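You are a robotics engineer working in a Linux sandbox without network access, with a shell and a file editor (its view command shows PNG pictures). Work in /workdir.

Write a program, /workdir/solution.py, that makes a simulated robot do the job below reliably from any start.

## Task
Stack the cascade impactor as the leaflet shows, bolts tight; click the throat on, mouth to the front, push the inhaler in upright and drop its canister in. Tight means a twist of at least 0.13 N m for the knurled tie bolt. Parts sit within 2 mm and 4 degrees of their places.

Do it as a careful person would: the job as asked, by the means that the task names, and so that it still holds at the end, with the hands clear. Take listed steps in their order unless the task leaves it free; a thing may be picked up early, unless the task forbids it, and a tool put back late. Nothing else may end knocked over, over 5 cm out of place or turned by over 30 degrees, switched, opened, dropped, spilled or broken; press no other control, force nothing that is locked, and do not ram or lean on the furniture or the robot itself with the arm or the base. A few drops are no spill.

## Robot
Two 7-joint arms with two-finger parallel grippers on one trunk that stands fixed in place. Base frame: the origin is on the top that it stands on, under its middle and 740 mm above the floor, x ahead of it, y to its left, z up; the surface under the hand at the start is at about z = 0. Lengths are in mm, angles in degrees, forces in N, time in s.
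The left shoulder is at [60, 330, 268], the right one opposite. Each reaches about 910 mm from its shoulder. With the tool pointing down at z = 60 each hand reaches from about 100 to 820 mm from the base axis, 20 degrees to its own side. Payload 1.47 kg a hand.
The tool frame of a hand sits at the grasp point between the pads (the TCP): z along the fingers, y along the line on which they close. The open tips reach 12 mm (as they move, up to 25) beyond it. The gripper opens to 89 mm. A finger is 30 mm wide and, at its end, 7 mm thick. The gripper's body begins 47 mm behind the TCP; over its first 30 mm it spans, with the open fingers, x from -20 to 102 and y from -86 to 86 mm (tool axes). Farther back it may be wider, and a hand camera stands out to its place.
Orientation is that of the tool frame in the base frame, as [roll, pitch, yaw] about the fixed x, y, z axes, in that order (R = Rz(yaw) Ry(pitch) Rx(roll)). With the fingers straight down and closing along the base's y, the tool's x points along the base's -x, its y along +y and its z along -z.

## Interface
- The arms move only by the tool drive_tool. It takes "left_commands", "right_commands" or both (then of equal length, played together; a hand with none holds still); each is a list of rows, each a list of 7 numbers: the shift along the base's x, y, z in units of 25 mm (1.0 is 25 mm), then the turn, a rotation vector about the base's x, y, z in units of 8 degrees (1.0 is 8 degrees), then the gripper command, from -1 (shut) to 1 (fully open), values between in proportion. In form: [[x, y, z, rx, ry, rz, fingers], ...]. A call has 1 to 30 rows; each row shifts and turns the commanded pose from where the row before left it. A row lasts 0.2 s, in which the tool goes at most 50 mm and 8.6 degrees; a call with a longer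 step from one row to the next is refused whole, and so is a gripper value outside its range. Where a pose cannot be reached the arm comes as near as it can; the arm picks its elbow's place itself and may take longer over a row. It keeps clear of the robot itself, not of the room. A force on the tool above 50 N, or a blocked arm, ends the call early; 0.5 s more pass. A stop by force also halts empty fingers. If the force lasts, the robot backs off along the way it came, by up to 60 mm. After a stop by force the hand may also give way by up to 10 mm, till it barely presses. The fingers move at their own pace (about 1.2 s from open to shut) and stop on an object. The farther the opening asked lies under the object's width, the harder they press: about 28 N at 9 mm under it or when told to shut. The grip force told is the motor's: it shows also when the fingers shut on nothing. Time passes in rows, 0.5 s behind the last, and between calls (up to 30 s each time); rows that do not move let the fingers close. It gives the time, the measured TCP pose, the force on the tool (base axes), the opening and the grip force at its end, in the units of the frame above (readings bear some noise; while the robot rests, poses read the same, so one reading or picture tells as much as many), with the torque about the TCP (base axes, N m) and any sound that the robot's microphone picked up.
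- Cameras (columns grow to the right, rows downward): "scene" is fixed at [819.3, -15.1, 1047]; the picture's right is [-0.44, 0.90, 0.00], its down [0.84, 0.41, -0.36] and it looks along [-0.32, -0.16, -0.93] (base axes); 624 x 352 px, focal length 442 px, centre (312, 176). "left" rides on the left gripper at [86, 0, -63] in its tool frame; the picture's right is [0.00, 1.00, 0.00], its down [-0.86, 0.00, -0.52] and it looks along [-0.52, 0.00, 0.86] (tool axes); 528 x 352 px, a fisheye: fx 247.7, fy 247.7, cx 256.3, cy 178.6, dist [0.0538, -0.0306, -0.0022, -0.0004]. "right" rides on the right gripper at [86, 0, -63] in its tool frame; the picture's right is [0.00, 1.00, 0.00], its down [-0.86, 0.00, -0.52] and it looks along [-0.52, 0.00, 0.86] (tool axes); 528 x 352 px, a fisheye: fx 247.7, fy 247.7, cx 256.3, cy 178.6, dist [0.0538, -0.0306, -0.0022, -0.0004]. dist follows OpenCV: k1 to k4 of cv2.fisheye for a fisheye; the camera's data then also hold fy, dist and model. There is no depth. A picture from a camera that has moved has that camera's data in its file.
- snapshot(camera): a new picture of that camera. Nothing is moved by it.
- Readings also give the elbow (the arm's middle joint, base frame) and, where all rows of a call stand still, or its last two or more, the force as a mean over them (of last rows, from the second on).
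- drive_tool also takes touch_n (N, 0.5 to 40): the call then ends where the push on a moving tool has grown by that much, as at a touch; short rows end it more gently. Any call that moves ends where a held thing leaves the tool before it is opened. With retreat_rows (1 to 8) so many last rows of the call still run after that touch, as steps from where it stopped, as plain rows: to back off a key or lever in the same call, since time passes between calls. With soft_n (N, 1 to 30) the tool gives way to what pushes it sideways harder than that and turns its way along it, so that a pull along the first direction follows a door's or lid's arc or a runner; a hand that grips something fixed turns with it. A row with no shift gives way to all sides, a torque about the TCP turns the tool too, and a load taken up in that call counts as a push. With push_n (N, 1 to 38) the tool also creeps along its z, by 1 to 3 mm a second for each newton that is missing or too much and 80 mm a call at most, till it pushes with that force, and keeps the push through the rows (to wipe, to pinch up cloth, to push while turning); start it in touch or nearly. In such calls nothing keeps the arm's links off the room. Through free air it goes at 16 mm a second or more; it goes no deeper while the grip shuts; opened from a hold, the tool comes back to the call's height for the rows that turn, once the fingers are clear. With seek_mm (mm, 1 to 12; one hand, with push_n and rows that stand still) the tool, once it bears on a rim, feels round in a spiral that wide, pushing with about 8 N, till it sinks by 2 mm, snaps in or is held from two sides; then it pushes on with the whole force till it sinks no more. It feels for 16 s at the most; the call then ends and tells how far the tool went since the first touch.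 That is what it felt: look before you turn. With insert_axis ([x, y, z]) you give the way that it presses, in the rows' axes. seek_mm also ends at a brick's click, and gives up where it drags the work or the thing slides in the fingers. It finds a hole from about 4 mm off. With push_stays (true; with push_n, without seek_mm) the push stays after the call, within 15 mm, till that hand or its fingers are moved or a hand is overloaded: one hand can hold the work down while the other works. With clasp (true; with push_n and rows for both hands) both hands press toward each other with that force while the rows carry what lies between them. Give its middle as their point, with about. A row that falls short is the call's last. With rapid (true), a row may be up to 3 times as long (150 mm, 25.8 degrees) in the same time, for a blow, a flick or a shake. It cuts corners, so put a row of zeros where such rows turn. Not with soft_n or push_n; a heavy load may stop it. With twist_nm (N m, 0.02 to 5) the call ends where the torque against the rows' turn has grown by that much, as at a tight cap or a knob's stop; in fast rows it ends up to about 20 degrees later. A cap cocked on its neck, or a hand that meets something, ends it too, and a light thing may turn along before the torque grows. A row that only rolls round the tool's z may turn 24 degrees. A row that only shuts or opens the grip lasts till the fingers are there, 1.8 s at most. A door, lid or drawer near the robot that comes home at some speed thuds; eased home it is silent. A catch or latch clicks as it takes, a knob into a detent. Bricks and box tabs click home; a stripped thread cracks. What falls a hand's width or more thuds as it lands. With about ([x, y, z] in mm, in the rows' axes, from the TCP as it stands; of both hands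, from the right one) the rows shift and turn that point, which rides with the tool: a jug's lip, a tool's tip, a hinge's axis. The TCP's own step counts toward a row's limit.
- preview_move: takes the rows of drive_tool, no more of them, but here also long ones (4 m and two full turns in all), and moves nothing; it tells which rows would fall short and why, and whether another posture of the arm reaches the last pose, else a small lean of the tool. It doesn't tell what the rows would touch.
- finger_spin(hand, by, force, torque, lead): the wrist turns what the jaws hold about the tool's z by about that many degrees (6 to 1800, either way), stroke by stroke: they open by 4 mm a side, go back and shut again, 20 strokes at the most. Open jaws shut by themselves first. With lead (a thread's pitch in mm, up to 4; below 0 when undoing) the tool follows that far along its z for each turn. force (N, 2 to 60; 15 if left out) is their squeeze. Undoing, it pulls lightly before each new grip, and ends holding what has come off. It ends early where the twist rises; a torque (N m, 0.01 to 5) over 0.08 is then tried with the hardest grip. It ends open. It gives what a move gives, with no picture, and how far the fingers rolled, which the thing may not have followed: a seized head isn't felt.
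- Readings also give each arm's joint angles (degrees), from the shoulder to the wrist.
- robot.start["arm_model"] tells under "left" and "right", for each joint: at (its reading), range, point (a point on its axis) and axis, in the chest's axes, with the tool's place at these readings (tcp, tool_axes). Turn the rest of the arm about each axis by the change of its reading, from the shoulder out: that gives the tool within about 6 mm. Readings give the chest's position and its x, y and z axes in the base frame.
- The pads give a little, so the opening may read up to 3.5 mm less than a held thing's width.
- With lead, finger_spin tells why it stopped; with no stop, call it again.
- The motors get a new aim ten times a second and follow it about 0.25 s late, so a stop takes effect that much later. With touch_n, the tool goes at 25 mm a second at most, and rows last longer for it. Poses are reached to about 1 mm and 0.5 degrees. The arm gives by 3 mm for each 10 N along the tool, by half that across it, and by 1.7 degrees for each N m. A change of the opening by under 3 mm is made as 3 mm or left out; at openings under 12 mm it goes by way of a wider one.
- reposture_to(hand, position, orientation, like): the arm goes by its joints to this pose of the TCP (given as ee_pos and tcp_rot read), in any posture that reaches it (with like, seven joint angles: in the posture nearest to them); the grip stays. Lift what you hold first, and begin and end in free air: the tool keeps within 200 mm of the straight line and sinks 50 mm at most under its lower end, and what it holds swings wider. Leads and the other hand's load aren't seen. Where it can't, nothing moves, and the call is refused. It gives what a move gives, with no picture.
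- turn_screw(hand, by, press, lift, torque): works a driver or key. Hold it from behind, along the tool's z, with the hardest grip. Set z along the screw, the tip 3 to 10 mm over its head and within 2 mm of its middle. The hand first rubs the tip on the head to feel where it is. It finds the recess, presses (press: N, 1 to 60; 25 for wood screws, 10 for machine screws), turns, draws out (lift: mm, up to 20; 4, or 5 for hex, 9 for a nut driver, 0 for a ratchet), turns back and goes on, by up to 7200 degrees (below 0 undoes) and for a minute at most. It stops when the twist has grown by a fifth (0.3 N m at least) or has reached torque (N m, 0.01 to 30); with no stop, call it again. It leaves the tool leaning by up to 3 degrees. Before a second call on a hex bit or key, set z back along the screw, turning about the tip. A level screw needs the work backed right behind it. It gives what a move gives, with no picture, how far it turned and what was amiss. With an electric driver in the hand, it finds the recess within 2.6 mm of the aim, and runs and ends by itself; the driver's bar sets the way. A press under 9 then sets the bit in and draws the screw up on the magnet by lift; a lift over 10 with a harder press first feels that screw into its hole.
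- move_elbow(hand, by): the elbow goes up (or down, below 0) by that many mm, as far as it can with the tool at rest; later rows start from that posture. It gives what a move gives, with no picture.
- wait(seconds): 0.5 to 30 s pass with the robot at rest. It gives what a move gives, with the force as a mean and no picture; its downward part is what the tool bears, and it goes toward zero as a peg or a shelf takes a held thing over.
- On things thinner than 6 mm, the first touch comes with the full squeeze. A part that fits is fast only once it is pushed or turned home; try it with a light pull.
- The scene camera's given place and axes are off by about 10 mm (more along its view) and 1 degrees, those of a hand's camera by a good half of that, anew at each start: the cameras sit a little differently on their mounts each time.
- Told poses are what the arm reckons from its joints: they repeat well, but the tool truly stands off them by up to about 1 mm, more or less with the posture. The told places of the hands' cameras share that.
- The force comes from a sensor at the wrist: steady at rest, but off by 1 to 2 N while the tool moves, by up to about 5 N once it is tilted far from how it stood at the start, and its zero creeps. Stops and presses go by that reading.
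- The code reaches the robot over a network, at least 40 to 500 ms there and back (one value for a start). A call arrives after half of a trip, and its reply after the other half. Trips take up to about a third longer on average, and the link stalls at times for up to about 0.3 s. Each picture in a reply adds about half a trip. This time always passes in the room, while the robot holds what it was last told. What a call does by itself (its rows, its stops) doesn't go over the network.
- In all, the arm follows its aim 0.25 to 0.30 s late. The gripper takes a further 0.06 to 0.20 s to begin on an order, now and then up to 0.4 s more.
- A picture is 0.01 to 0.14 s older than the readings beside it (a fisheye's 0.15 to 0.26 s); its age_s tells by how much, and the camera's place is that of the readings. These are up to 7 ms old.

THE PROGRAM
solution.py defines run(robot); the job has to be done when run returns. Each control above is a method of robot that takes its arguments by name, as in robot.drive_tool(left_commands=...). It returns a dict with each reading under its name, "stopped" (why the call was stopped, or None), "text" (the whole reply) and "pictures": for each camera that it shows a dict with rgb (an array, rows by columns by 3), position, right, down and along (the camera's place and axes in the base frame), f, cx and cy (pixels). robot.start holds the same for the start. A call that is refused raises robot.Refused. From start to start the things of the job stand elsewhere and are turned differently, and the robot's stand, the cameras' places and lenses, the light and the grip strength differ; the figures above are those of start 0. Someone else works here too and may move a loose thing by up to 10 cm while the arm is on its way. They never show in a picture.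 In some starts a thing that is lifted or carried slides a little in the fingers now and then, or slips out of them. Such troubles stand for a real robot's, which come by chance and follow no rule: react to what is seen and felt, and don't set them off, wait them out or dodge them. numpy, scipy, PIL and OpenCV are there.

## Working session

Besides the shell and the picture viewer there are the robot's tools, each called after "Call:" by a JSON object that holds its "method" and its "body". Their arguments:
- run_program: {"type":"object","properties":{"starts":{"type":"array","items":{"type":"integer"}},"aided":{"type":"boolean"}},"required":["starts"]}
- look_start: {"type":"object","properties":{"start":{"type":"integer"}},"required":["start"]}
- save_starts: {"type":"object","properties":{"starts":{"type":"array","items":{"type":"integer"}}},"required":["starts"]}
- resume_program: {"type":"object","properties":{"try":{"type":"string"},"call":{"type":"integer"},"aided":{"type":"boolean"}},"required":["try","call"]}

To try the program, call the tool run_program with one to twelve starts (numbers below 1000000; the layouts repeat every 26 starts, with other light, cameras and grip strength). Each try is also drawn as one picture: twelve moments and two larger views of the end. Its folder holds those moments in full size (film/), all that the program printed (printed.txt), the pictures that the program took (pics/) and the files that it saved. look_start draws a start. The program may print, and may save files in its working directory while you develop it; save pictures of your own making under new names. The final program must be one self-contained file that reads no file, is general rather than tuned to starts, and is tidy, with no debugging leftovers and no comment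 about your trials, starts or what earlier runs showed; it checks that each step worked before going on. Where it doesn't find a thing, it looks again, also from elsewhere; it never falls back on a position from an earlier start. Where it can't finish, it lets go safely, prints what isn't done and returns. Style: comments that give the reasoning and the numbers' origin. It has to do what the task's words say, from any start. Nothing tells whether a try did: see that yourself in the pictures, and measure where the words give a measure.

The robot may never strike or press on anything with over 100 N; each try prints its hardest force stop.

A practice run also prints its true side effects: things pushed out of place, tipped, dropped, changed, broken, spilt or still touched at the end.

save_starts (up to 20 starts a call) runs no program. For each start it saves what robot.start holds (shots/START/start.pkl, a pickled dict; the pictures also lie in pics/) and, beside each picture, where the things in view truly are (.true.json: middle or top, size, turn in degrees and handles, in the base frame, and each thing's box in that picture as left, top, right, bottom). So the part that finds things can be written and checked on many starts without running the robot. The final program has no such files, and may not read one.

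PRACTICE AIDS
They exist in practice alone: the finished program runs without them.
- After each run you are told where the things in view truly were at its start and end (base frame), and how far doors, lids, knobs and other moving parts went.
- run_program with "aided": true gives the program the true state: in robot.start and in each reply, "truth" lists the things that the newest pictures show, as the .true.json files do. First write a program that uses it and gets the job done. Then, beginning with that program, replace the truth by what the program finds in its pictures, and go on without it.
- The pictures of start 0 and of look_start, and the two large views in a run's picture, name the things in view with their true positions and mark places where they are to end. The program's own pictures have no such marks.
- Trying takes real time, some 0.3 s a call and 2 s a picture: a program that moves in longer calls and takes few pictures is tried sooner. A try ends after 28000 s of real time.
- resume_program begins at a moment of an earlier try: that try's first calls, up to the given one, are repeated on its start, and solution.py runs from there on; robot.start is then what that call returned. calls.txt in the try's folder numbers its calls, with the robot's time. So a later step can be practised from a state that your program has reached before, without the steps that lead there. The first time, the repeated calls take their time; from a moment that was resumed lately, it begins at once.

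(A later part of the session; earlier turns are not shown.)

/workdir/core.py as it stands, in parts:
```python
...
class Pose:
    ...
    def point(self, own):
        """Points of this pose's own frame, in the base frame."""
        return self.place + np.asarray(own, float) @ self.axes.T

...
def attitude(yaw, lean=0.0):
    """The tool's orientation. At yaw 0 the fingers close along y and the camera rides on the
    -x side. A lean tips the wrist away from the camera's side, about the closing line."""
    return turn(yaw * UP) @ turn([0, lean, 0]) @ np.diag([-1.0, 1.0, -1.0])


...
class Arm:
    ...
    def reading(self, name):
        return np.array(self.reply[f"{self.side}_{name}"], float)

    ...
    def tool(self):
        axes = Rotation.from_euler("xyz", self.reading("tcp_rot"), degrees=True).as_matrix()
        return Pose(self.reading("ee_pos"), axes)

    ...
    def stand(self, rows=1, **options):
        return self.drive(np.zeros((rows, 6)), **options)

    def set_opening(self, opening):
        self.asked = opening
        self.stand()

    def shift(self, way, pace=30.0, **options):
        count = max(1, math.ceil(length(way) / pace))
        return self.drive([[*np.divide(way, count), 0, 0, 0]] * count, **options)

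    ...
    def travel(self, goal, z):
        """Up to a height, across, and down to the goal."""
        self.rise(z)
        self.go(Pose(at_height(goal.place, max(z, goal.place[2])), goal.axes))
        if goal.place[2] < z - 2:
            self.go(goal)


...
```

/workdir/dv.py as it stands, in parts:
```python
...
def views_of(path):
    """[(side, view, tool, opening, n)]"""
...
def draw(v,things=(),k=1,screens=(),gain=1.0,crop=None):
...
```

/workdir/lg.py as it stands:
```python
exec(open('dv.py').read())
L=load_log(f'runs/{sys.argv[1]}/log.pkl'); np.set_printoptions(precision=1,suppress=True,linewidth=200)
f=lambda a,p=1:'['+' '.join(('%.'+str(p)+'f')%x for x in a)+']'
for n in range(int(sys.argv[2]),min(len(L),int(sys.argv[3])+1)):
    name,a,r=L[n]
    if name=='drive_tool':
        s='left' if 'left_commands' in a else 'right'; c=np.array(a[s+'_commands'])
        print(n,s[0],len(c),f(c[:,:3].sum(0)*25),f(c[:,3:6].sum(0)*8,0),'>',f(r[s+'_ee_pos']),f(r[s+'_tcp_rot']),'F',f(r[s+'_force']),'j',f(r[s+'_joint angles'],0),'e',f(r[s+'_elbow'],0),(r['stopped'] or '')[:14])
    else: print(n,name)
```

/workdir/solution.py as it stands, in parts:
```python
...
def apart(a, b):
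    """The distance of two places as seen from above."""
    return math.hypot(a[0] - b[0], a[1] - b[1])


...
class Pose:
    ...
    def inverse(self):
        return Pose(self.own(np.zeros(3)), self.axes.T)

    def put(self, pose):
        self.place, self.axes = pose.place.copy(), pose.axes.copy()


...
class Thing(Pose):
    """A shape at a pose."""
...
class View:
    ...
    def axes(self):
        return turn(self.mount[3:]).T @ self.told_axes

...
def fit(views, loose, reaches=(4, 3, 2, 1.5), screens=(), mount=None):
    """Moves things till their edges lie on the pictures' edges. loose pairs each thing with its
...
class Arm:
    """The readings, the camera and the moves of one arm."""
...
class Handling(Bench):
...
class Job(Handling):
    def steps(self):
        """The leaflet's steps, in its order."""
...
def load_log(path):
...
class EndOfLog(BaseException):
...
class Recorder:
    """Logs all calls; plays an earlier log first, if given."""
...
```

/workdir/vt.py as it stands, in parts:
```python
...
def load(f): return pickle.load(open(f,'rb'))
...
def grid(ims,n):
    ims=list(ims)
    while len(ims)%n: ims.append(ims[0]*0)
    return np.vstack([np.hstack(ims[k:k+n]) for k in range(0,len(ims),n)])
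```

```bash
cd /workdir && for r in 008 009 010 011 012; do echo "== $r"; ls runs/${r}_start0 | tr '\n' ' '; echo; cut -c1-190 runs/${r}_start0/printed.txt | head -14; done
```

```text
== 008
b0_done.pkl b0_down.pkl b0_free.pkl b0_held.pkl b0_in.pkl b0_over.pkl b0_pre.pkl b1_done.pkl b1_down.pkl b1_free.pkl b1_held.pkl b1_in.pkl b1_over.pkl b1_pre.pkl calls.txt film film.png pics printed.txt solution.py 
grip t 404.4 left [486.4, 242.6, 140.0] [-179.8, -11.9, -44.8] F [0.1, 0.3, 0.6] M [-0.03, 0.0, 0.0] op 22.1 28.2 {}
lifted t 406.8 left [486.6, 242.9, 215.5] [-179.8, -11.9, -44.7] F [0.0, 0.1, -0.4] M [-0.03, 0.0, 0.01] op 22.1 27.5 {}
above t 414.1 left [525.9, -139.3, 279.2] [179.8, -12.2, -44.9] F [0.1, 0.5, 0.4] M [-0.07, 0.01, -0.01] op 22.1 28.0 {}
in ear t 417.6 left [525.6, -139.7, 253.8] [179.8, -12.1, -45.0] F [-0.1, 0.2, 0.1] M [-0.04, -0.01, 0.01] op 22.1 28.2 {}
STOP stopped in row 20 (left hand): the force on the tool changed by as much as was asked; the commanded pose now lies on the row's line, as far along as the tool got
down t 422.9 left [525.9, -138.9, 181.0] [-179.8, -12.0, -44.9] F [0.2, -0.1, 0.4] M [-0.04, -0.03, -0.01] op 22.1 28.3 {}
tip at [ 528.9 -141.2   49. ]
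spin start t 431.4 left [528.4, -142.0, 181.9] [-180.0, 0.0, -45.4] F [-0.1, 0.4, 0.2] M [-0.07, -0.02, 0.01] op 31.6 0.1 {}
spun t 494.1 left [528.4, -142.0, 178.8] [179.3, -0.3, 144.2] F [-0.1, 0.3, 0.2] M [-0.06, -0.02, 0.01] op 32.5 0.0 {}
['clock: 494.1', 'fingers rolled: 1070.0', 'strokes: 7'] None
spun t 554.6 left [528.4, -141.8, 177.7] [179.4, 0.8, 143.5] F [-0.3, 0.3, 0.1] M [-0.06, -0.05, 0.01] op 32.5 0.1 {}
['clock: 554.6', 'fingers rolled: 900.0', 'strokes: 6'] None
spun t 614.1 left [527.8, -141.7, 181.1] [-179.7, 0.7, 142.5] F [-1.2, -1.2, 0.3] M [-0.13, -0.01, 0.04] op 32.5 0.0 {}
['clock: 614.1', 'fingers rolled: 840.0', 'strokes: 6'] None
== 009
calls.txt film film.png pics printed.txt solution.py 
grip t 404.1 left [485.6, 243.0, 139.9] [-179.8, -12.3, -44.9] F [0.0, 0.1, 0.7] M [-0.05, 0.02, -0.01] op 22.1 27.4 {}
lifted t 406.5 left [486.3, 242.8, 216.1] [-179.8, -12.3, -44.9] F [0.0, 0.5, 0.1] M [-0.07, 0.0, -0.01] op 22.1 28.0 {}
above t 416.5 left [525.0, -138.9, 278.8] [-179.9, -12.0, -45.3] F [0.1, 0.2, 0.0] M [-0.03, 0.02, 0.0] op 22.1 28.1 {}
in ear t 419.9 left [524.5, -138.7, 253.2] [-179.9, -12.0, -45.3] F [-0.1, 0.3, 0.2] M [-0.05, 0.0, 0.01] op 22.1 27.7 {}
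STOP stopped in row 20 (left hand): the force on the tool changed by as much as was asked; the commanded pose now lies on the row's line, as far along as the tool got
down t 424.8 left [525.4, -138.9, 181.0] [-179.7, -12.1, -45.1] F [2.5, -0.1, -1.0] M [-0.14, 0.01, -0.01] op 22.1 28.3 {}
tip at [ 529.2 -141.6   49.1]
grip t 441.7 left [429.2, 235.7, 141.1] [-179.7, -0.1, -44.6] F [-0.4, 0.3, 0.5] M [-0.04, -0.08, 0.01] op 22.1 28.4 {}
lifted t 444.1 left [428.8, 235.9, 216.2] [-179.7, -0.1, -44.6] F [-0.1, 0.1, -0.6] M [-0.03, -0.03, 0.0] op 22.1 27.2 {}
above t 452.6 left [550.7, -58.8, 280.2] [179.9, -0.1, -45.1] F [0.0, 0.2, -0.2] M [-0.05, -0.01, 0.01] op 22.1 27.3 {}
in ear t 456.1 left [551.4, -58.9, 255.7] [179.9, -0.1, -45.1] F [-0.3, 0.0, 0.0] M [-0.01, -0.05, 0.01] op 22.1 27.9 {}
STOP stopped in row 21 (left hand): the force on the tool changed by as much as was asked; the commanded pose now lies on the row's line, as far along as the tool got
down t 461.0 left [551.0, -58.8, 182.0] [-180.0, 0.0, -45.1] F [-0.3, -0.1, 0.8] M [0.01, -0.04, 0.01] op 22.1 27.5 {}
tip at [551.1 -59.   48.9]
== 010
calls.txt film film.png pics printed.txt solution.py thr_done.pkl thr_held.pkl thr_over.pkl thr_pre.pkl 
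at bolt 1 t 468.4 left [551.7, -59.1, 183.7] [-180.0, 0.0, -14.9] F [-0.1, 0.2, 0.2] M [-0.05, -0.02, 0.01] op 27.7 0.0 {}
stroke t 476.9 left [551.3, -58.2, 182.4] [-180.0, 0.2, 97.8] F [0.0, 0.0, 0.1] M [-0.01, -0.01, 0.0] op 28.0 0.0 {}
[45.8, 33.2, -10.3, 79.2, 6.3, 68.0, 132.6]
stroke t 523.6 left [551.4, -58.7, 174.2] [179.9, 0.1, 97.7] F [0.0, 0.5, -0.1] M [-0.09, 0.0, 0.01] op 27.2 0.1 {}
[46.2, 33.7, -10.8, 79.8, 6.5, 66.9, 132.3]
at bolt -1 t 535.6 left [529.2, -141.6, 183.1] [-179.8, 0.1, -15.2] F [-0.1, 0.3, 0.1] M [-0.07, -0.02, 0.02] op 27.2 0.1 {}
stroke t 544.3 left [529.1, -141.6, 181.9] [-180.0, 0.0, 97.8] F [-0.1, 0.4, -0.1] M [-0.08, -0.02, 0.01] op 27.2 0.0 {}
[51.7, 43.5, -11.3, 62.5, 8.0, 74.7, 139.1]
stroke t 591.6 left [529.4, -141.4, 174.0] [179.9, 0.3, 97.6] F [-0.2, 0.6, 0.1] M [-0.1, -0.04, 0.01] op 28.0 0.0 {}
[52.0, 43.3, -11.6, 64.2, 8.4, 72.9, 138.7]
      [('impactor ', [530.0, -98.0, 26.0], 75.0, 0), ('purple im', [540.0, -101.0, 31.0], 95.0, 0), ('blue impa', [539.0, -101.0, 49.0], 94.0, 0), ('green imp', [538.0, -101.0, 67.0], 94.0, 
STOP stopped in row 3 (left hand): the force on the tool changed by as much as was asked; the commanded pose now lies on the row's line, as far along as the tool got
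at bolt 1 t 601.6 left [551.1, -59.4, 180.6] [-180.0, -0.1, -14.7] F [-0.2, 0.8, 0.7] M [-0.1, 0.0, 0.02] op 28.0 0.0 {}
shut t 604.9 left [551.7, -59.3, 180.8] [-180.0, 0.3, 97.6] F [0.3, 0.3, 0.2] M [-0.1, -0.08, 0.05] op 21.6 27.9 {}
== 011
calls.txt film film.png pics printed.txt solution.py 
at bolt 1 t 605.9 left [551.2, -59.0, 179.5] [-180.0, -0.1, 75.1] F [-0.1, 0.4, 0.2] M [-0.07, -0.02, 0.02] op 28.0 0.1 {}
shut yaw 255.1 M [-0.09, -0.02, 0.04] F [0.4, 0.8, 0.5] None
clock: 609.0
left_ee_pos: [551.5, -58.9, 179.9]
left_tcp_rot: [-179.7, 0.2, 75.1]
left_force: [0.4, 0.8, 0.5]
left_mean force: [0.19, 0.83, 0.59]
left_ft_torque: [-0.09, -0.02, 0.04]
left_opening: 21.6
left_grip_force: 28.4
left_joint angles: [43.9, 33.6, -7.9, 78.6, 5.0, 68.3, 110.6]
left_elbow: [213.1, 193.0, 483.3]
right_ee_pos: [449.9, -379.7, 259.7]
right_tcp_rot: [-180.0, 0.1, 75.2]
== 012
calls.txt film film.png pics printed.txt solution.py 
STOP stopped in row 17 (left hand): the torque grew by the amount asked; the commanded pose is now the measured one
1 0.08 turned 73.2 M [-0.05, -0.05, -0.02] F [2.0, -0.1, 0.1] None
STOP stopped in row 8 (left hand): the torque grew by the amount asked; the commanded pose is now the measured one
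-1 0.08 turned 28.4 M [-0.07, -0.04, -0.02] F [-0.2, 0.3, 0.6] None
      [('impactor ', [530.0, -98.0, 26.0], 75.0, 0), ('inlet con', [540.0, -100.0, 146.0], 75.0, 0), ('knurled t', [551.0, -59.0, 103.0], 56.0, 0), ('knurled t', [529.0, -142.0, 103.0], 112.
STOP stopped in row 4 (left hand): the torque grew by the amount asked; the commanded pose is now the measured one
1 0.12 turned 15.2 M [-0.06, -0.04, -0.03] F [-0.2, 0.4, 0.2] None
STOP stopped in row 9 (left hand): the torque grew by the amount asked; the commanded pose is now the measured one
-1 0.12 turned 38.7 M [-0.07, 0.0, -0.01] F [-0.1, 0.2, 0.4] None
      [('impactor ', [530.0, -98.0, 26.0], 75.0, 0), ('inlet con', [540.0, -100.0, 146.0], 75.0, 0), ('knurled t', [552.0, -59.0, 103.0], 41.0, 0), ('knurled t', [529.0, -142.0, 103.0], 74.0
STOP stopped in row 8 (left hand): the torque grew by the amount asked; the commanded pose is now the measured one
1 0.16 turned 29.4 M [-0.06, -0.02, -0.03] F [0.5, 0.1, 0.5] None
STOP stopped in row 8 (left hand): the torque grew by the amount asked; the commanded pose is now the measured one
-1 0.16 turned 32.2 M [-0.05, -0.05, -0.08] F [-0.2, 0.6, 0.3] None
```

```bash
cd /workdir && sed -n '/^def run/,$p' runs/010_start0/solution.py | cut -c1-200 | head -42; python3 - <<'E'
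import pickle,numpy as np
st=pickle.load(open('shots/0/start.pkl','rb')); m=st['arm_model']['left']
print(m.keys() if isinstance(m,dict) else m)
for k,v in m.items(): print(k,v)
E
```

```text
def run(robot):
    b=Bot(robot); h='left'
    B=np.array((539.93,-100.35)); a=-15; ey=Rz(a)[:,1]; ex=Rz(a)[:,0]; B3=np.array([*B,0])
    O=gcmd(27.5); top={1:169.,-1:169.}
    def goto(s):
        p=B3+s*43*ey+[0,0,top[s]-11+25]; b.G[h]=O
        b.over(h,p+[0,0,22],a+180,0,z=p[2]+22); fine(b,h,p+[0,0,15],a+180); b.shift(h,[0,0,p[2]-b.pos(h)[2]],step=5,touch_n=5); b.st(h,'at bolt %d'%s)
        b.send(h,[[0,0,0,0,0,22.5/8,O]]*5)
    def back(): b.move(h,b.pos(h),a+180); b.shift(h,[0,0,22])
    for s in (1,-1):
        goto(s)
        for k in range(8):
            C=gcmd(17)
            b.send(h,[[0]*6+[C]]+[[0,0,-22.5/360/25,0,0,-22.5/8,C]]*12+[[0]*6+[O]]+[[0,0,0,0,0,22.5/8,O]]*12); top[s]-=.75
            if k in(0,7): b.st(h,'stroke'); print(b.last['left_joint angles'])
        back()
    tr(b,('bolt','base','cone','stage'))
    for k in range(3):
      for s in (1,-1):
        goto(s); b.grip(h,0,1); b.st(h,'shut'); y0=b.yaw(h)
        b.send(h,[[0,0,-8/360/25,0,0,-1,-1]]*27,twist_nm=0.17); b.st(h,'twist %.0f'%(y0-b.yaw(h))); print(extra(b)); top[s]-=(y0-b.yaw(h))/360
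        b.G[h]=O; b.send(h,[[0]*6+[O]]); back()
      tr(b,('bolt','base','cone'))
    tr(b,('stage',))
    # throat
    g=pick(b,h,(436,172.4),184.6,30,33,240,'thr')
    p=np.array([*B,g[2]+140])
    b.over(h,p+[0,0,30],a+180,0,z=p[2]+30); b.snap(h,'thr_over'); fine(b,h,p+[0,0,16],a+180)
    for f in (3,8,14,20,26):
        b.shift(h,[0,0,p[2]-8-b.pos(h)[2]],step=1,touch_n=f); b.st(h,'throat push %d'%f); print(b.pos(h)-p,extra(b))
        if 'click' in b.last['text']: break
    b.grip(h,45); b.shift(h,[0,0,45]); b.snap(h,'thr_done'); tr(b)
dict_keys(['at', 'range', 'point', 'axis', 'slides', 'tcp', 'tool_axes'])
at [23.66, 4.33, 13.26, 104.14, -1.02, 71.68, -142.75]
range [[-175.0, 175.0], [-116.0, 118.0], [-175.0, 175.0], [-3.0, 181.0], [-175.0, 175.0], [-95.0, 178.0], [-175.0, 175.0]]
point [[60.0, 330.0, 0.0], [60.0, 330.0, 0.0], [80.3, 321.1, 292.2], [122.1, 289.6, 288.3], [401.3, 79.4, 254.0], [401.3, 79.4, 254.0], [461.7, 33.5, 157.0]]
axis [[0.0, 0.0, -1.0], [0.4013, 0.916, 0.0], [-0.0691, 0.0303, -0.9971], [0.6001, 0.7998, -0.0173], [-0.7559, 0.574, 0.3149], [0.6047, 0.7965, -0.0003], [0.0007, -0.0002, 1.0]]
slides [False, False, False, False, False, False, False]
tcp [461.6, 33.5, 7.2]
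tool_axes [[-1.0, -0.0008, 0.0008], [-0.0008, 1.0, 0.0002], [-0.0007, 0.0002, -1.0]]
```

```bash
cd /workdir && cat > exp2.py <<'E'

def run(robot):
    f=lambda a,p=1:'['+' '.join(('%.'+str(p)+'f')%x for x in a)+']'
    def show(tag, r):
        print(tag, "%.0f" % r["clock"], f(r["right_ee_pos"]), f(r["right_tcp_rot"]), 'F', f(r["right_force"]), f(r["right_ft_torque"],2), 'j', f(r["right_joint angles"],0), 'e%.0f'%r["right_elbow"][2], r["right_opening"], (r["stopped"] or '')[:100])
    g = 2*27.5/88.8-1
    def drive(tag, rows, **o):
        r = robot.drive_tool(right_commands=[[x / 25, y / 25, z / 25, 0, 0, a/8, g] for x, y, z, a in rows], **o); show(tag, r); return r
    drive("up", [[0, 0, 10, 0]] * 3)
    drive("r", [[0, 0, 0, 22.5]] * 2)
    for i in range(4): drive("r-", [[0, 0, 0, -22.5]] * 2)
    drive("r+", [[0, 0, 0, 22.5]] * 8)
    drive("r-", [[0, 0, 0, -22.5]] * 8)
    drive("r+", [[0, 0, 0, 22.5]] * 6)
    show("elbow", robot.move_elbow(hand="right", by=100))
    drive("down", [[0, 0, -10, 0]] * 3)
    for i in range(3):
        r = robot.finger_spin(hand="right", by=900, force=12, torque=0.08); show("spin", r)
        print([l for l in r["text"].split("\n") if not l.startswith(("left", "right", "chest"))])
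E
cat core.py exp2.py > solution.py
```

```text
(no output)
```

Call:
{"method": "resume_program", "body": {"try": "021_start0", "call": 358}}

```text
start 0: the program ran to its end; ended at 748 s after 14 calls; force stops 0; side effects: none; picture: runs/022_start0/film.png
truly, at the start (base frame, mm): impactor base middle [529.0, -98.0, 26.0], turned 75.0 degrees; black filter cassette middle [624.0, 190.0, 14.0], turned 95.0 degrees; purple impactor stage middle [448.0, -441.0, 19.0], turned 95.0 degrees; collection cup middle [629.0, 122.0, 14.0], turned 95.0 degrees; blue impactor stage middle [535.0, -433.0, 19.0], turned 95.0 degrees; collection cup middle [635.0, 55.0, 14.0], turned 95.0 degrees; green impactor stage middle [440.0, -355.0, 19.0], turned 95.0 degrees; collection cup middle [606.0, -256.0, 14.0], turned 95.0 degrees; yellow impactor stage middle [520.0, -262.0, 19.0], turned 95.0 degrees; collection cup middle [614.0, -340.0, 14.0], turned 95.0 degrees; orange impactor stage middle [433.0, -270.0, 19.0], turned 95.0 degrees; collection cup middle [621.0, -425.0, 14.0], turned 95.0 degrees; red impactor stage middle [527.0, -348.0, 19.0], turned 95.0 degrees; inlet cone middle [459.0, 77.0, 26.0], turned 95.0 degrees; test inhaler middle [557.0, 61.0, 36.0], turned 95.0 degrees; test canister middle [553.0, 158.0, 36.0], turned 95.0 degrees
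truly, at the end (base frame, mm): impactor base middle [529.0, -98.0, 26.0], turned 75.0 degrees; black filter cassette middle [541.0, -101.0, 26.0], turned 34.0 degrees; purple impactor stage middle [541.0, -101.0, 31.0], turned 155.0 degrees; collection cup middle [542.0, -102.0, 117.0], turned 72.0 degrees; blue impactor stage middle [540.0, -101.0, 49.0], turned 157.0 degrees; collection cup middle [541.0, -103.0, 98.0], turned 88.0 degrees; green impactor stage middle [540.0, -102.0, 67.0], turned 130.0 degrees; collection cup middle [541.0, -103.0, 80.0], turned 116.0 degrees; yellow impactor stage middle [541.0, -103.0, 85.0], turned 116.0 degrees; collection cup middle [541.0, -102.0, 62.0], turned 128.0 degrees; orange impactor stage middle [541.0, -103.0, 104.0], turned 114.0 degrees; collection cup middle [541.0, -100.0, 44.0], turned 154.0 degrees; red impactor stage middle [541.0, -102.0, 122.0], turned 129.0 degrees; inlet cone middle [541.0, -99.0, 149.0], turned 77.0 degrees; test inhaler middle [557.0, 61.0, 36.0], turned 95.0 degrees; test canister middle [553.0, 158.0, 36.0], turned 95.0 degrees
up 554 [553.7 -59.2 211.2] [179.7 0.2 73.5] F [-0.2 0.6 -0.4] [-0.10 -0.03 0.01] j [41 19 -14 96 4 66 -48] e528 28.0 
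r 556 [553.6 -59.3 211.5] [179.7 0.3 118.7] F [-0.7 0.5 -0.4] [-0.09 -0.09 0.02] j [35 18 -7 96 2 65 -91] e530 28.0 
r- 557 [554.1 -59.5 211.9] [179.7 0.2 73.6] F [-0.8 0.5 0.0] [-0.10 -0.12 0.01] j [39 19 -12 96 4 66 -47] e529 28.0 
r- 558 [553.9 -59.3 211.5] [179.8 0.2 28.8] F [-0.3 0.5 0.0] [-0.09 -0.05 0.01] j [46 20 -20 95 7 66 -5] e527 28.0 
r- 559 [554.1 -60.4 211.6] [179.5 0.0 -16.5] F [-0.6 0.4 0.2] [-0.08 -0.08 0.01] j [50 20 -25 95 9 67 39] e526 28.0 
r- 560 [553.9 -60.4 211.4] [179.5 0.0 -61.4] F [-0.4 0.1 -0.1] [-0.04 -0.05 0.02] j [56 22 -32 95 12 68 82] e524 28.0 
r+ 563 [553.7 -59.9 211.3] [179.5 0.2 119.0] F [-0.5 0.4 0.0] [-0.08 -0.06 0.01] j [35 18 -8 96 2 65 -92] e530 28.0 
r- 566 [553.7 -60.1 211.8] [179.7 0.2 -61.4] F [-0.2 0.2 0.2] [-0.03 -0.03 0.01] j [54 21 -30 95 12 67 82] e525 28.0 
r+ 568 [553.9 -59.6 211.3] [179.5 0.2 74.0] F [-0.5 0.6 0.2] [-0.10 -0.07 0.01] j [39 19 -11 96 3 65 -48] e529 28.0 
elbow 569 [553.9 -59.7 211.1] [179.5 0.2 73.9] F [-0.4 0.4 0.1] [-0.07 -0.05 0.01] j [39 19 -11 96 3 65 -47] e529 28.0 
down 570 [554.3 -60.1 181.5] [179.5 0.2 73.8] F [-0.5 0.4 0.2] [-0.07 -0.08 0.02] j [41 20 -14 99 5 61 -48] e525 28.0 
spin 622 [551.8 -59.3 179.6] [179.9 -0.6 -102.6] F [-0.4 0.5 0.0] [-0.09 -0.05 0.00] j [42 21 -15 99 6 62 128] e524 32.5 
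['clock: 622.3', 'fingers rolled: 900.0', 'strokes: 6']
spin 682 [551.8 -59.4 179.3] [179.8 -0.5 -102.7] F [-0.5 0.1 0.2] [-0.03 -0.06 0.01] j [35 20 -8 99 3 62 130] e525 32.5 
['clock: 682.5', 'fingers rolled: 900.0', 'strokes: 6']
spin 748 [554.9 -56.4 180.6] [179.4 -0.5 -133.7] F [-0.4 0.3 0.2] [-0.06 -0.06 0.01] j [37 21 -10 97 4 62 160] e522 52.4 
['clock: 748.1', 'fingers rolled: 826.0', 'strokes: 6']
```

```bash
cd /workdir && cat > pv.py <<'E'
# raw pictures of a run, cropped round a tool point: pv.py RUN n1,n2 k ztool [gain]
exec(open('dv.py').read())
st,V=views_of(f'runs/{sys.argv[1]}/log.pkl'); want=[int(x) for x in sys.argv[2].split(',')]; K=float(sys.argv[3]); Z=float(sys.argv[4]); G=float(sys.argv[5]) if len(sys.argv)>5 else 1
ims=[]
for v in V:
    if v.n in want:
        im=draw(v,(),K,gain=G,crop=(v.tool.point([0,0,Z]),400,560)); cv2.putText(im,str(v.n),(5,20),0,.7,(255,255,255),2); ims.append(im)
cv2.imwrite('v/a.png',vt.grid(ims,min(4,len(ims))))
E
python3 pv.py 021_start11 327,345,350,357 3.2 55 1.3
```

```text
(no output)
```

View /workdir/v/a.png

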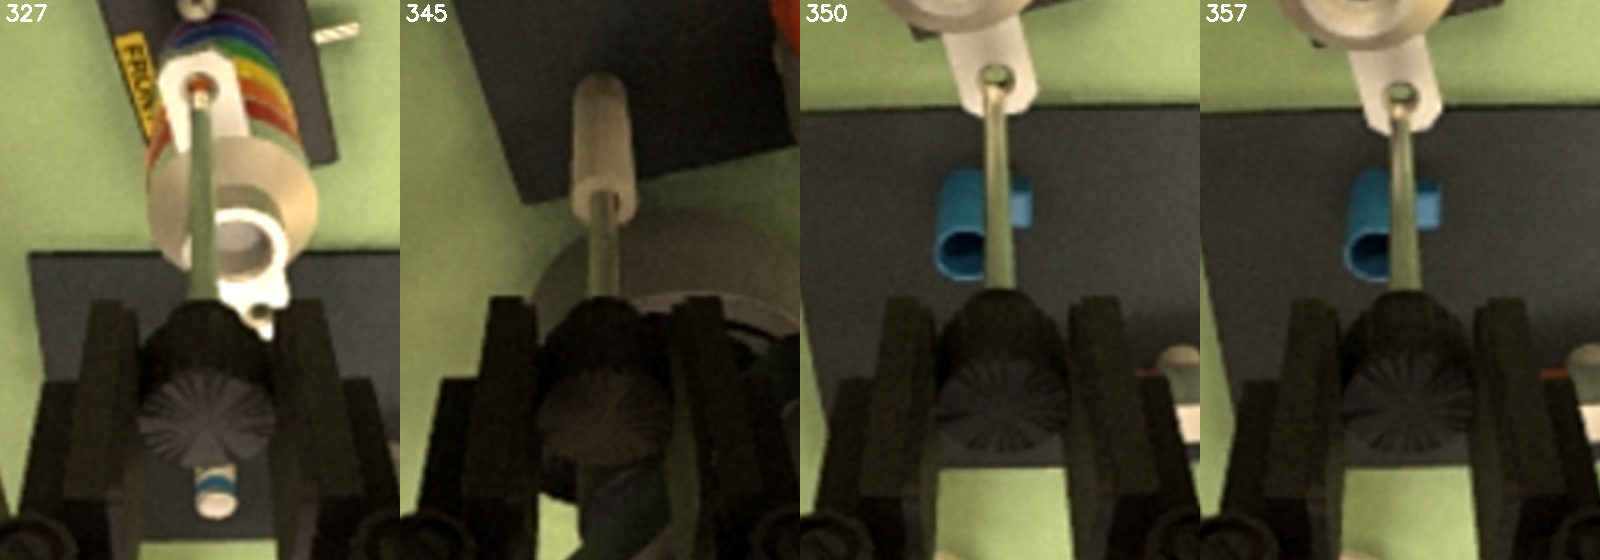

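```bash
cd /workdir && cat > rp.py <<'E'
# replay a run offline with the code that made it, drawing what is fitted at chosen calls:  rp.py RUN n1,n2 k ztool [nomarks]
import sys
src=open(f'runs/{sys.argv[1]}/solution.py').read()
exec(open('dv.py').read()); _draw=draw
exec(src); 
run_dir=sys.argv[1]; want=[int(x) for x in sys.argv[2].split(',')]; K=float(sys.argv[3]); Z=float(sys.argv[4])
marks=len(sys.argv)<=5
REC=Recorder(None,load_log(f'runs/{run_dir}/log.pkl'),None)
def trace(*a): pass
J=Job(REC); ims=[]; pend=[]; KEEP={}
import copy
_look=Arm.look
def flush():
    for v,arm,n in pend:
        things=[t for t in J.things() if t is not None and apart(t.place,v.tool.place)<130]
        im=draw(v,things if marks else (),K,screens=things,crop=(v.tool.point([0,0,Z]),400,500),gain=1.2)
        cv2.putText(im,str(n),(5,20),0,.7,(255,255,255),2); ims.append(im)
    pend.clear()
_drive=Arm.drive
def drive(self,*a,**k):
    flush()
    if REC.n>max(want): raise EndOfLog()
    return _drive(self,*a,**k)
def look(self):
    flush(); v=_look(self)
    if REC.n in want: pend.append((v,self,REC.n))
    return v
Arm.look=look; Arm.drive=drive
try:
    for name,step in J.steps(): step()
except (EndOfLog,Trouble) as e: pass
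flush()
cv2.imwrite('v/a.png',vt.grid(ims,min(4,len(ims))))
E
python3 rp.py 021_start11 327,336,350,357 5 190
```

```text
(no output)
```

View /workdir/v/a.png

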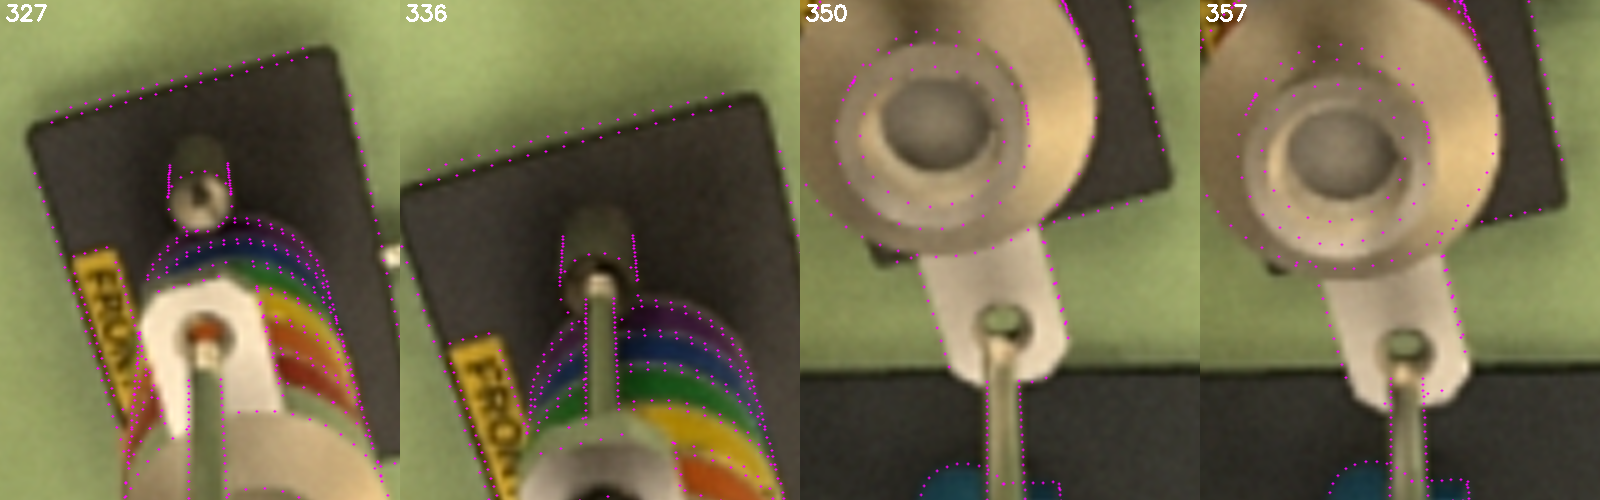

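```bash
cd /workdir && python3 lg.py 021_start11 348 356 | cut -c1-130; cat > exp2.py <<'E'

def trace(*a): pass
def run(robot):
    f=lambda a,p=1:'['+' '.join(('%.'+str(p)+'f')%x for x in a)+']'
    L, R = Arm(robot, "left"), Arm(robot, "right"); L.asked = 0
    def show(tag): print(tag, f(L.tool.place), f(L.reading("tcp_rot")), 'F', f(L.reading("force")), f(L.reading("ft_torque"), 2), (L.reply["stopped"] or '')[:14])
    post = np.array([350., -72, 90])
    yaw = 45
    side = Pose(post + [-120, -190, 90], attitude(-125, 25))
    R.travel(side, 260)
    def snap(): robot.snapshot(camera="right"); robot.snapshot(camera="left")
    L.stand(); show("start"); snap()
    for i in range(9):
        L.drive([[0, 0, -3, 0, 0, 0]] * 3 + [np.zeros(6)] * 2); show("down")
    snap()
    for i in range(6):
        L.drive([[0, 0, -1.5, 0, 0, 0]] + [np.zeros(6)] * 2); show("slow")
        if L.reading("force")[2] > 5: break
    snap()
E
cat core.py exp2.py > solution.py
```

```text
348 l 10 [283.2 -139.3 -0.5] [-0 -0 -77] > [348.9 -72.4 316.9] [-179.9 0.2 -46.7] F [0.2 0.0 -0.2] j [11 5 45 98 -3 79 10] e [112 
349 l 1 [0.4 0.5 -32.4] [0 -0 -0] > [348.6 -71.6 284.9] [-179.6 -0.2 -47.1] F [0.1 -0.4 0.0] j [11 4 45 104 -4 73 10] e [110 282 5
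350 snapshot
351 l 1 [1.5 -1.1 -6.4] [0 0 -0] > [350.8 -72.9 278.4] [-179.9 0.2 -47.1] F [0.2 -0.1 -0.3] j [12 5 45 104 -4 72 10] e [116 281 55
352 l 1 [-0.7 0.2 0.1] [0 -0 -0] > [349.7 -72.7 278.3] [-179.6 -0.2 -47.5] F [-0.2 0.0 0.0] j [12 5 45 105 -4 72 10] e [113 282 55
353 l 7 [0.0 0.0 -14.0] [0 0 0] > [349.7 -72.7 264.4] [-179.7 -0.1 -47.5] F [0.1 0.1 -0.2] j [12 5 44 106 -4 70 10] e [115 281 556
354 l 15 [0.0 0.0 -73.9] [0 0 0] > [349.8 -72.3 190.6] [-179.7 0.0 -47.5] F [0.2 0.0 0.1] j [13 10 44 115 -8 59 13] e [136 275 551
355 l 7 [0.0 0.0 -12.1] [0 0 0] > [349.1 -73.8 184.7] [-179.7 0.0 -47.5] F [-0.5 -2.7 -0.2] j [13 10 43 115 -9 58 13] e [139 274 5
356 l 10 [1.0 1.1 99.8] [0 0 0] > [350.8 -71.5 284.8] [-179.6 0.2 -47.3] F [0.0 0.0 -0.2] j [12 5 44 103 -4 73 10] e [113 281 557]
```

```bash
cd /workdir && cat > exp2.py <<'E'

def trace(*a): pass
def run(robot):
    f=lambda a,p=1:'['+' '.join(('%.'+str(p)+'f')%x for x in a)+']'
    L = Arm(robot, "left"); L.asked = 0
    def show(tag): print(tag, f(L.tool.place), f(L.reading("tcp_rot")), 'F', f(L.reading("force")), f(L.reading("ft_torque"), 2), (L.reply["stopped"] or '')[:14])
    L.stand(); show("start")
    for i in range(8):
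        L.drive([[0, 0, -1, 0, 0, 0]] + [np.zeros(6)] * 2); show("slow")
        if L.reading("force")[2] > 2.5: break
    robot.snapshot(camera="left")
    for n in (2, 3, 4, 4):
        L.stand(10, push_n=n, soft_n=1); show("soft")
    robot.snapshot(camera="left")
    L.set_opening(30); show("open"); L.shift([0, 0, 30]); robot.snapshot(camera="left")
E
cat core.py exp2.py > solution.py
```

```text
(no output)
```

Call:
{"method": "resume_program", "body": {"try": "021_start11", "call": 354}}

```text
start 11: the program ran to its end; ended at 559 s after 17 calls; force stops 0; side effects: none; picture: runs/023_start11/film.png
truly, at the start (base frame, mm): impactor base middle [380.0, -105.0, 26.0], turned 149.0 degrees; black filter cassette middle [244.0, 155.0, 14.0], turned 134.0 degrees; purple impactor stage middle [552.0, -425.0, 19.0], turned 139.0 degrees; collection cup middle [292.0, 106.0, 14.0], turned 134.0 degrees; blue impactor stage middle [609.0, -360.0, 19.0], turned 139.0 degrees; collection cup middle [339.0, 57.0, 14.0], turned 134.0 degrees; green impactor stage middle [487.0, -368.0, 19.0], turned 139.0 degrees; collection cup middle [538.0, -181.0, 14.0], turned 139.0 degrees; yellow impactor stage middle [479.0, -246.0, 19.0], turned 139.0 degrees; collection cup middle [601.0, -237.0, 14.0], turned 139.0 degrees; orange impactor stage middle [422.0, -312.0, 19.0], turned 139.0 degrees; collection cup middle [665.0, -293.0, 14.0], turned 139.0 degrees; red impactor stage middle [544.0, -303.0, 19.0], turned 139.0 degrees; inlet cone middle [189.0, -37.0, 26.0], turned 134.0 degrees; test inhaler middle [275.0, 13.0, 36.0], turned 134.0 degrees; test canister middle [210.0, 86.0, 36.0], turned 134.0 degrees
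truly, at the end (base frame, mm): impactor base middle [380.0, -105.0, 26.0], turned 149.0 degrees; purple impactor stage middle [387.0, -95.0, 31.0], turned 153.0 degrees; blue impactor stage middle [387.0, -95.0, 49.0], turned 138.0 degrees; green impactor stage middle [388.0, -94.0, 67.0], turned 168.0 degrees; yellow impactor stage middle [387.0, -95.0, 85.0], turned 153.0 degrees; orange impactor stage middle [387.0, -94.0, 103.0], turned -177.0 degrees; red impactor stage middle [386.0, -95.0, 121.0], turned -177.0 degrees; inlet cone middle [386.0, -96.0, 146.0], turned 150.0 degrees; test inhaler middle [275.0, 13.0, 36.0], turned 134.0 degrees; test canister middle [210.0, 86.0, 36.0], turned 134.0 degrees; knurled tie bolt middle [349.0, -74.0, 109.0], turned 54.0 degrees; knurled tie bolt middle [423.0, -118.0, 109.0], turned 163.0 degrees; throat middle [117.0, 28.0, 36.0], turned 134.0 degrees; inlet board middle [203.0, 62.0, 33.0], turned 134.0 degrees; impactor leaflet middle [288.0, -525.0, 133.0], turned 151.0 degrees; stage board middle [542.0, -305.0, 4.0], turned 139.0 degrees
start [349.7 -72.4 190.8] [-179.7 0.0 -47.5] F [0.0 0.1 0.0] [-0.01 0.01 0.02] 
slow [349.3 -72.4 189.5] [-179.7 0.0 -47.5] F [-0.1 0.0 0.1] [0.01 0.00 0.01] 
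slow [349.5 -72.5 188.4] [-179.7 0.0 -47.5] F [0.0 -0.2 0.0] [0.03 0.00 0.02] 
slow [349.2 -72.5 187.3] [-179.7 0.0 -47.5] F [-0.1 -0.1 0.2] [0.03 0.01 0.02] 
slow [349.2 -72.5 187.4] [-179.7 0.0 -47.5] F [-0.1 -0.1 0.1] [0.03 0.00 0.02] 
slow [349.1 -73.5 186.5] [-179.8 -0.1 -47.5] F [-0.8 -2.3 0.2] [-0.06 0.05 0.02] 
slow [349.0 -73.6 184.7] [-179.7 0.1 -47.6] F [-1.6 -3.0 -0.9] [-0.01 0.05 0.03] 
slow [348.9 -73.7 184.7] [-179.7 0.1 -47.6] F [-3.0 -0.8 2.6] [0.03 0.07 0.01] 
soft [348.9 -73.7 184.7] [-179.7 0.0 -47.5] F [-0.5 0.1 2.8] [-0.01 0.05 0.03] 
soft [348.9 -73.7 184.7] [-179.7 0.0 -47.5] F [-0.5 0.1 2.8] [0.00 0.05 0.03] 
soft [348.9 -73.7 184.7] [-179.7 0.0 -47.5] F [0.3 0.3 3.4] [-0.02 0.03 0.03] 
soft [348.9 -73.7 184.7] [-179.7 0.0 -47.5] F [0.4 0.1 3.3] [0.00 0.03 0.03] 
open [348.6 -73.5 183.1] [-179.7 0.0 -47.5] F [0.0 0.2 0.1] [-0.02 0.01 0.02]
```

```bash
cd /workdir && cat > t14.py <<'E'
# in-hand change between the grip picture and the line-up picture, with free fits of both
import sys
run_dir=sys.argv[1]
src=open(f'runs/{run_dir}/solution.py').read()
exec(open('dv.py').read()); exec(src)
REC=Recorder(None,load_log(f'runs/{run_dir}/log.pkl'),None)
def trace(*a): pass
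J=Job(REC); last={}
_look=Arm.look
def look(self):
    v=_look(self); last['v']=v; return v
Arm.look=look
def free(v,part,kinds):
    tool=v.tool; t=Thing(part.shape,part.place); t.put(part)
    fit([v],[(t,np.array([[*tool.axes[:,k],0,0,0] for k in kinds]))],(4,3,2,1.5,1.5)); return (tool.inverse@t).place
_carry=Handling.carry
def carry(self,arm,seat):
    last['g']=(free(last['v'],arm.held,(0,1,2)),free(last['v'],arm.held,(0,1))); last['new']=True; _carry(self,arm,seat)
Handling.carry=carry
_sl=Handling.see_load
def see_load(self,arm,view):
    if last['new']:
        last['new']=False; print('%-6s'%arm.held.kind.name.split()[0],arm.side[0],(free(view,arm.held,(0,1,2))-last['g'][0]).round(1),(free(view,arm.held,(0,1))-last['g'][1]).round(1)[:2],(last['g'][0]-last['g'][1]).round(1)[2],end=' | ' if REC.n%2 else '\n')
    _sl(self,arm,view)
Handling.see_load=see_load
try:
    for name,step in J.steps(): step()
except (EndOfLog,Trouble) as e: print()
E
for s in 0 2 11 6; do python3 t14.py 021_start$s | sed 's/  */ /g'; done
```

```text
filter l [-0.4 0.1 0.1] [-0.2 0.1] 1.0
purple r [-0.3 0.1 0.8] [0.3 0.2] 0.3 | cup r [-3.6 -0.7 4.7] [ 0.1 -0.4] -0.1
blue r [-1.6 -0.4 2.4] [ 0.3 -0.3] -1.3 | cup r [-3. -1.4 4.2] [ 0.3 -1.2] -0.1
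green r [-0.4 0. -0.2] [-0.5 0. ] 0.4 | cup r [-3.4 -1.3 4.5] [ 0.1 -0.7] 0.1 | yellow r [-1.1 0.1 2.1] [0.6 0.3] -1.5 | cup l [0.2 1.1 0.7] [0.9 1.2] -0.2 | orange r [ 0.2 -0.1 0.1] [ 0.3 -0.1] 0.6 | cup l [-3. -0.2 4.1] [-0.4 -0.3] -0.2 | red r [-0.8 -0.1 0.3] [-0.5 -0.1] -0.3 | cone l [-0.1 1.1 1.1] [1.4 1.1] -0.1 | bolt l [-1.4 0.6 0.6] [-0.9 0.5] 0.3 | bolt l [ 3.6 1.1 -3.5] [0.3 1.2] 0.3

filter l [ 0.4 -0.6 0.4] [ 0.9 -0.5] -0.1
purple r [-0.6 -0.2 1.4] [ 0.5 -0.1] 0.0 | cup r [-4.3 -0.1 6.2] [ 0.3 -0.2] -0.6 | blue r [-2.4 -0.2 2.6] [-0.3 -0. ] -1.5
cup r [-4.6 -0.6 5.7] [-0.5 -0.1] -0.5 | green r [ 0.1 -0.1 -0.2] [-0.2 -0.2] 0.9
cup r [-5.5 -0.9 6.3] [-0.7 -0.4] -1.0
yellow r [-2.1 0.1 2.4] [-0. 0.4] -2.1 | cup l [-3.9 -0.4 4.8] [-0.4 -0.2] -1.0 | orange r [ 0.8 -0.2 -0.8] [ 0.1 -0.4] 1.1
cup l [-2.2 -1.2 3.4] [ 1. -0.9] 0.0
red r [-0.9 -0.3 1. ] [-0. -0.3] -0.4 | cone l [ 0.1 -0.2 -0.5] [-0.5 -0.2] -0.6 | bolt l [-1. -0.6 1.2] [-0.4 -0.6] -1.8
bolt l [-1.5 -0.2 0.6] [-1.1 -0.2] -0.7 | 
filter l [-0.6 0.2 0.4] [-0.9 0.1] 2.1 | purple r [-1. -0.3 1.6] [ 0.3 -0.3] -1.4
cup r [-4. 0.2 5.2] [0.1 0.3] -1.2
blue r [-1. -0. 1.1] [-0. 0.] -2.1 | cup r [-3.8 -0. 4.3] [-0.4 -0.1] -1.0
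green r [ 0.3 -0.1 0.5] [ 0.7 -0.1] -0.3
cup r [-3.7 0.1 4.3] [-0.5 -0. ] -1.0
yellow r [-2.5 0.2 2.5] [-0.5 -0.1] -2.0 | cup l [ 0.7 0.5 -0.9] [-0.2 0.6] 0.7
orange r [0. 0. 0.6] [0.5 0.1] -0.2
cup l [-0.1 0.2 0.4] [0.2 0.1] 0.5 | red r [-1.1 -0.1 1.2] [-0.2 0.1] -1.9
cone l [ 0.3 -0. -0.2] [ 0.4 -0.1] 0.5 | bolt l [-2. -1. 1.5] [-0.7 -1.1] -0.1 | bolt l [-2. -1. 4.8] [ 1.8 -1.2] -0.1

filter l [-0.3 0.4 -0. ] [-0.4 0.4] 1.8
purple r [-0.3 0.1 0.3] [-0.1 0.2] -0.9
cup r [-0.2 0.1 -0.1] [-0.2 0.1] 0.0
blue r [-0.5 -0.5 0.3] [-0.3 -0.5] -1.1
cup r [-2.9 -0.3 4.1] [ 0.4 -0.1] 0.0 | green r [-0.2 -0.5 0.4] [ 0.2 -0.4] -0.9
cup r [-3.5 -0.5 4.9] [ 0.4 -0.5] -0.3
yellow r [-1. -0. 1.] [-0.1 -0.1] -1.1 | cup l [-0.6 -0.6 1.4] [ 0.7 -0.3] -1.4 | orange r [-0.1 -0.4 1.2] [ 0.9 -0.4] -0.7
cup l [ 0.4 0.6 -0.8] [-0.7 0.6] 0.3
```

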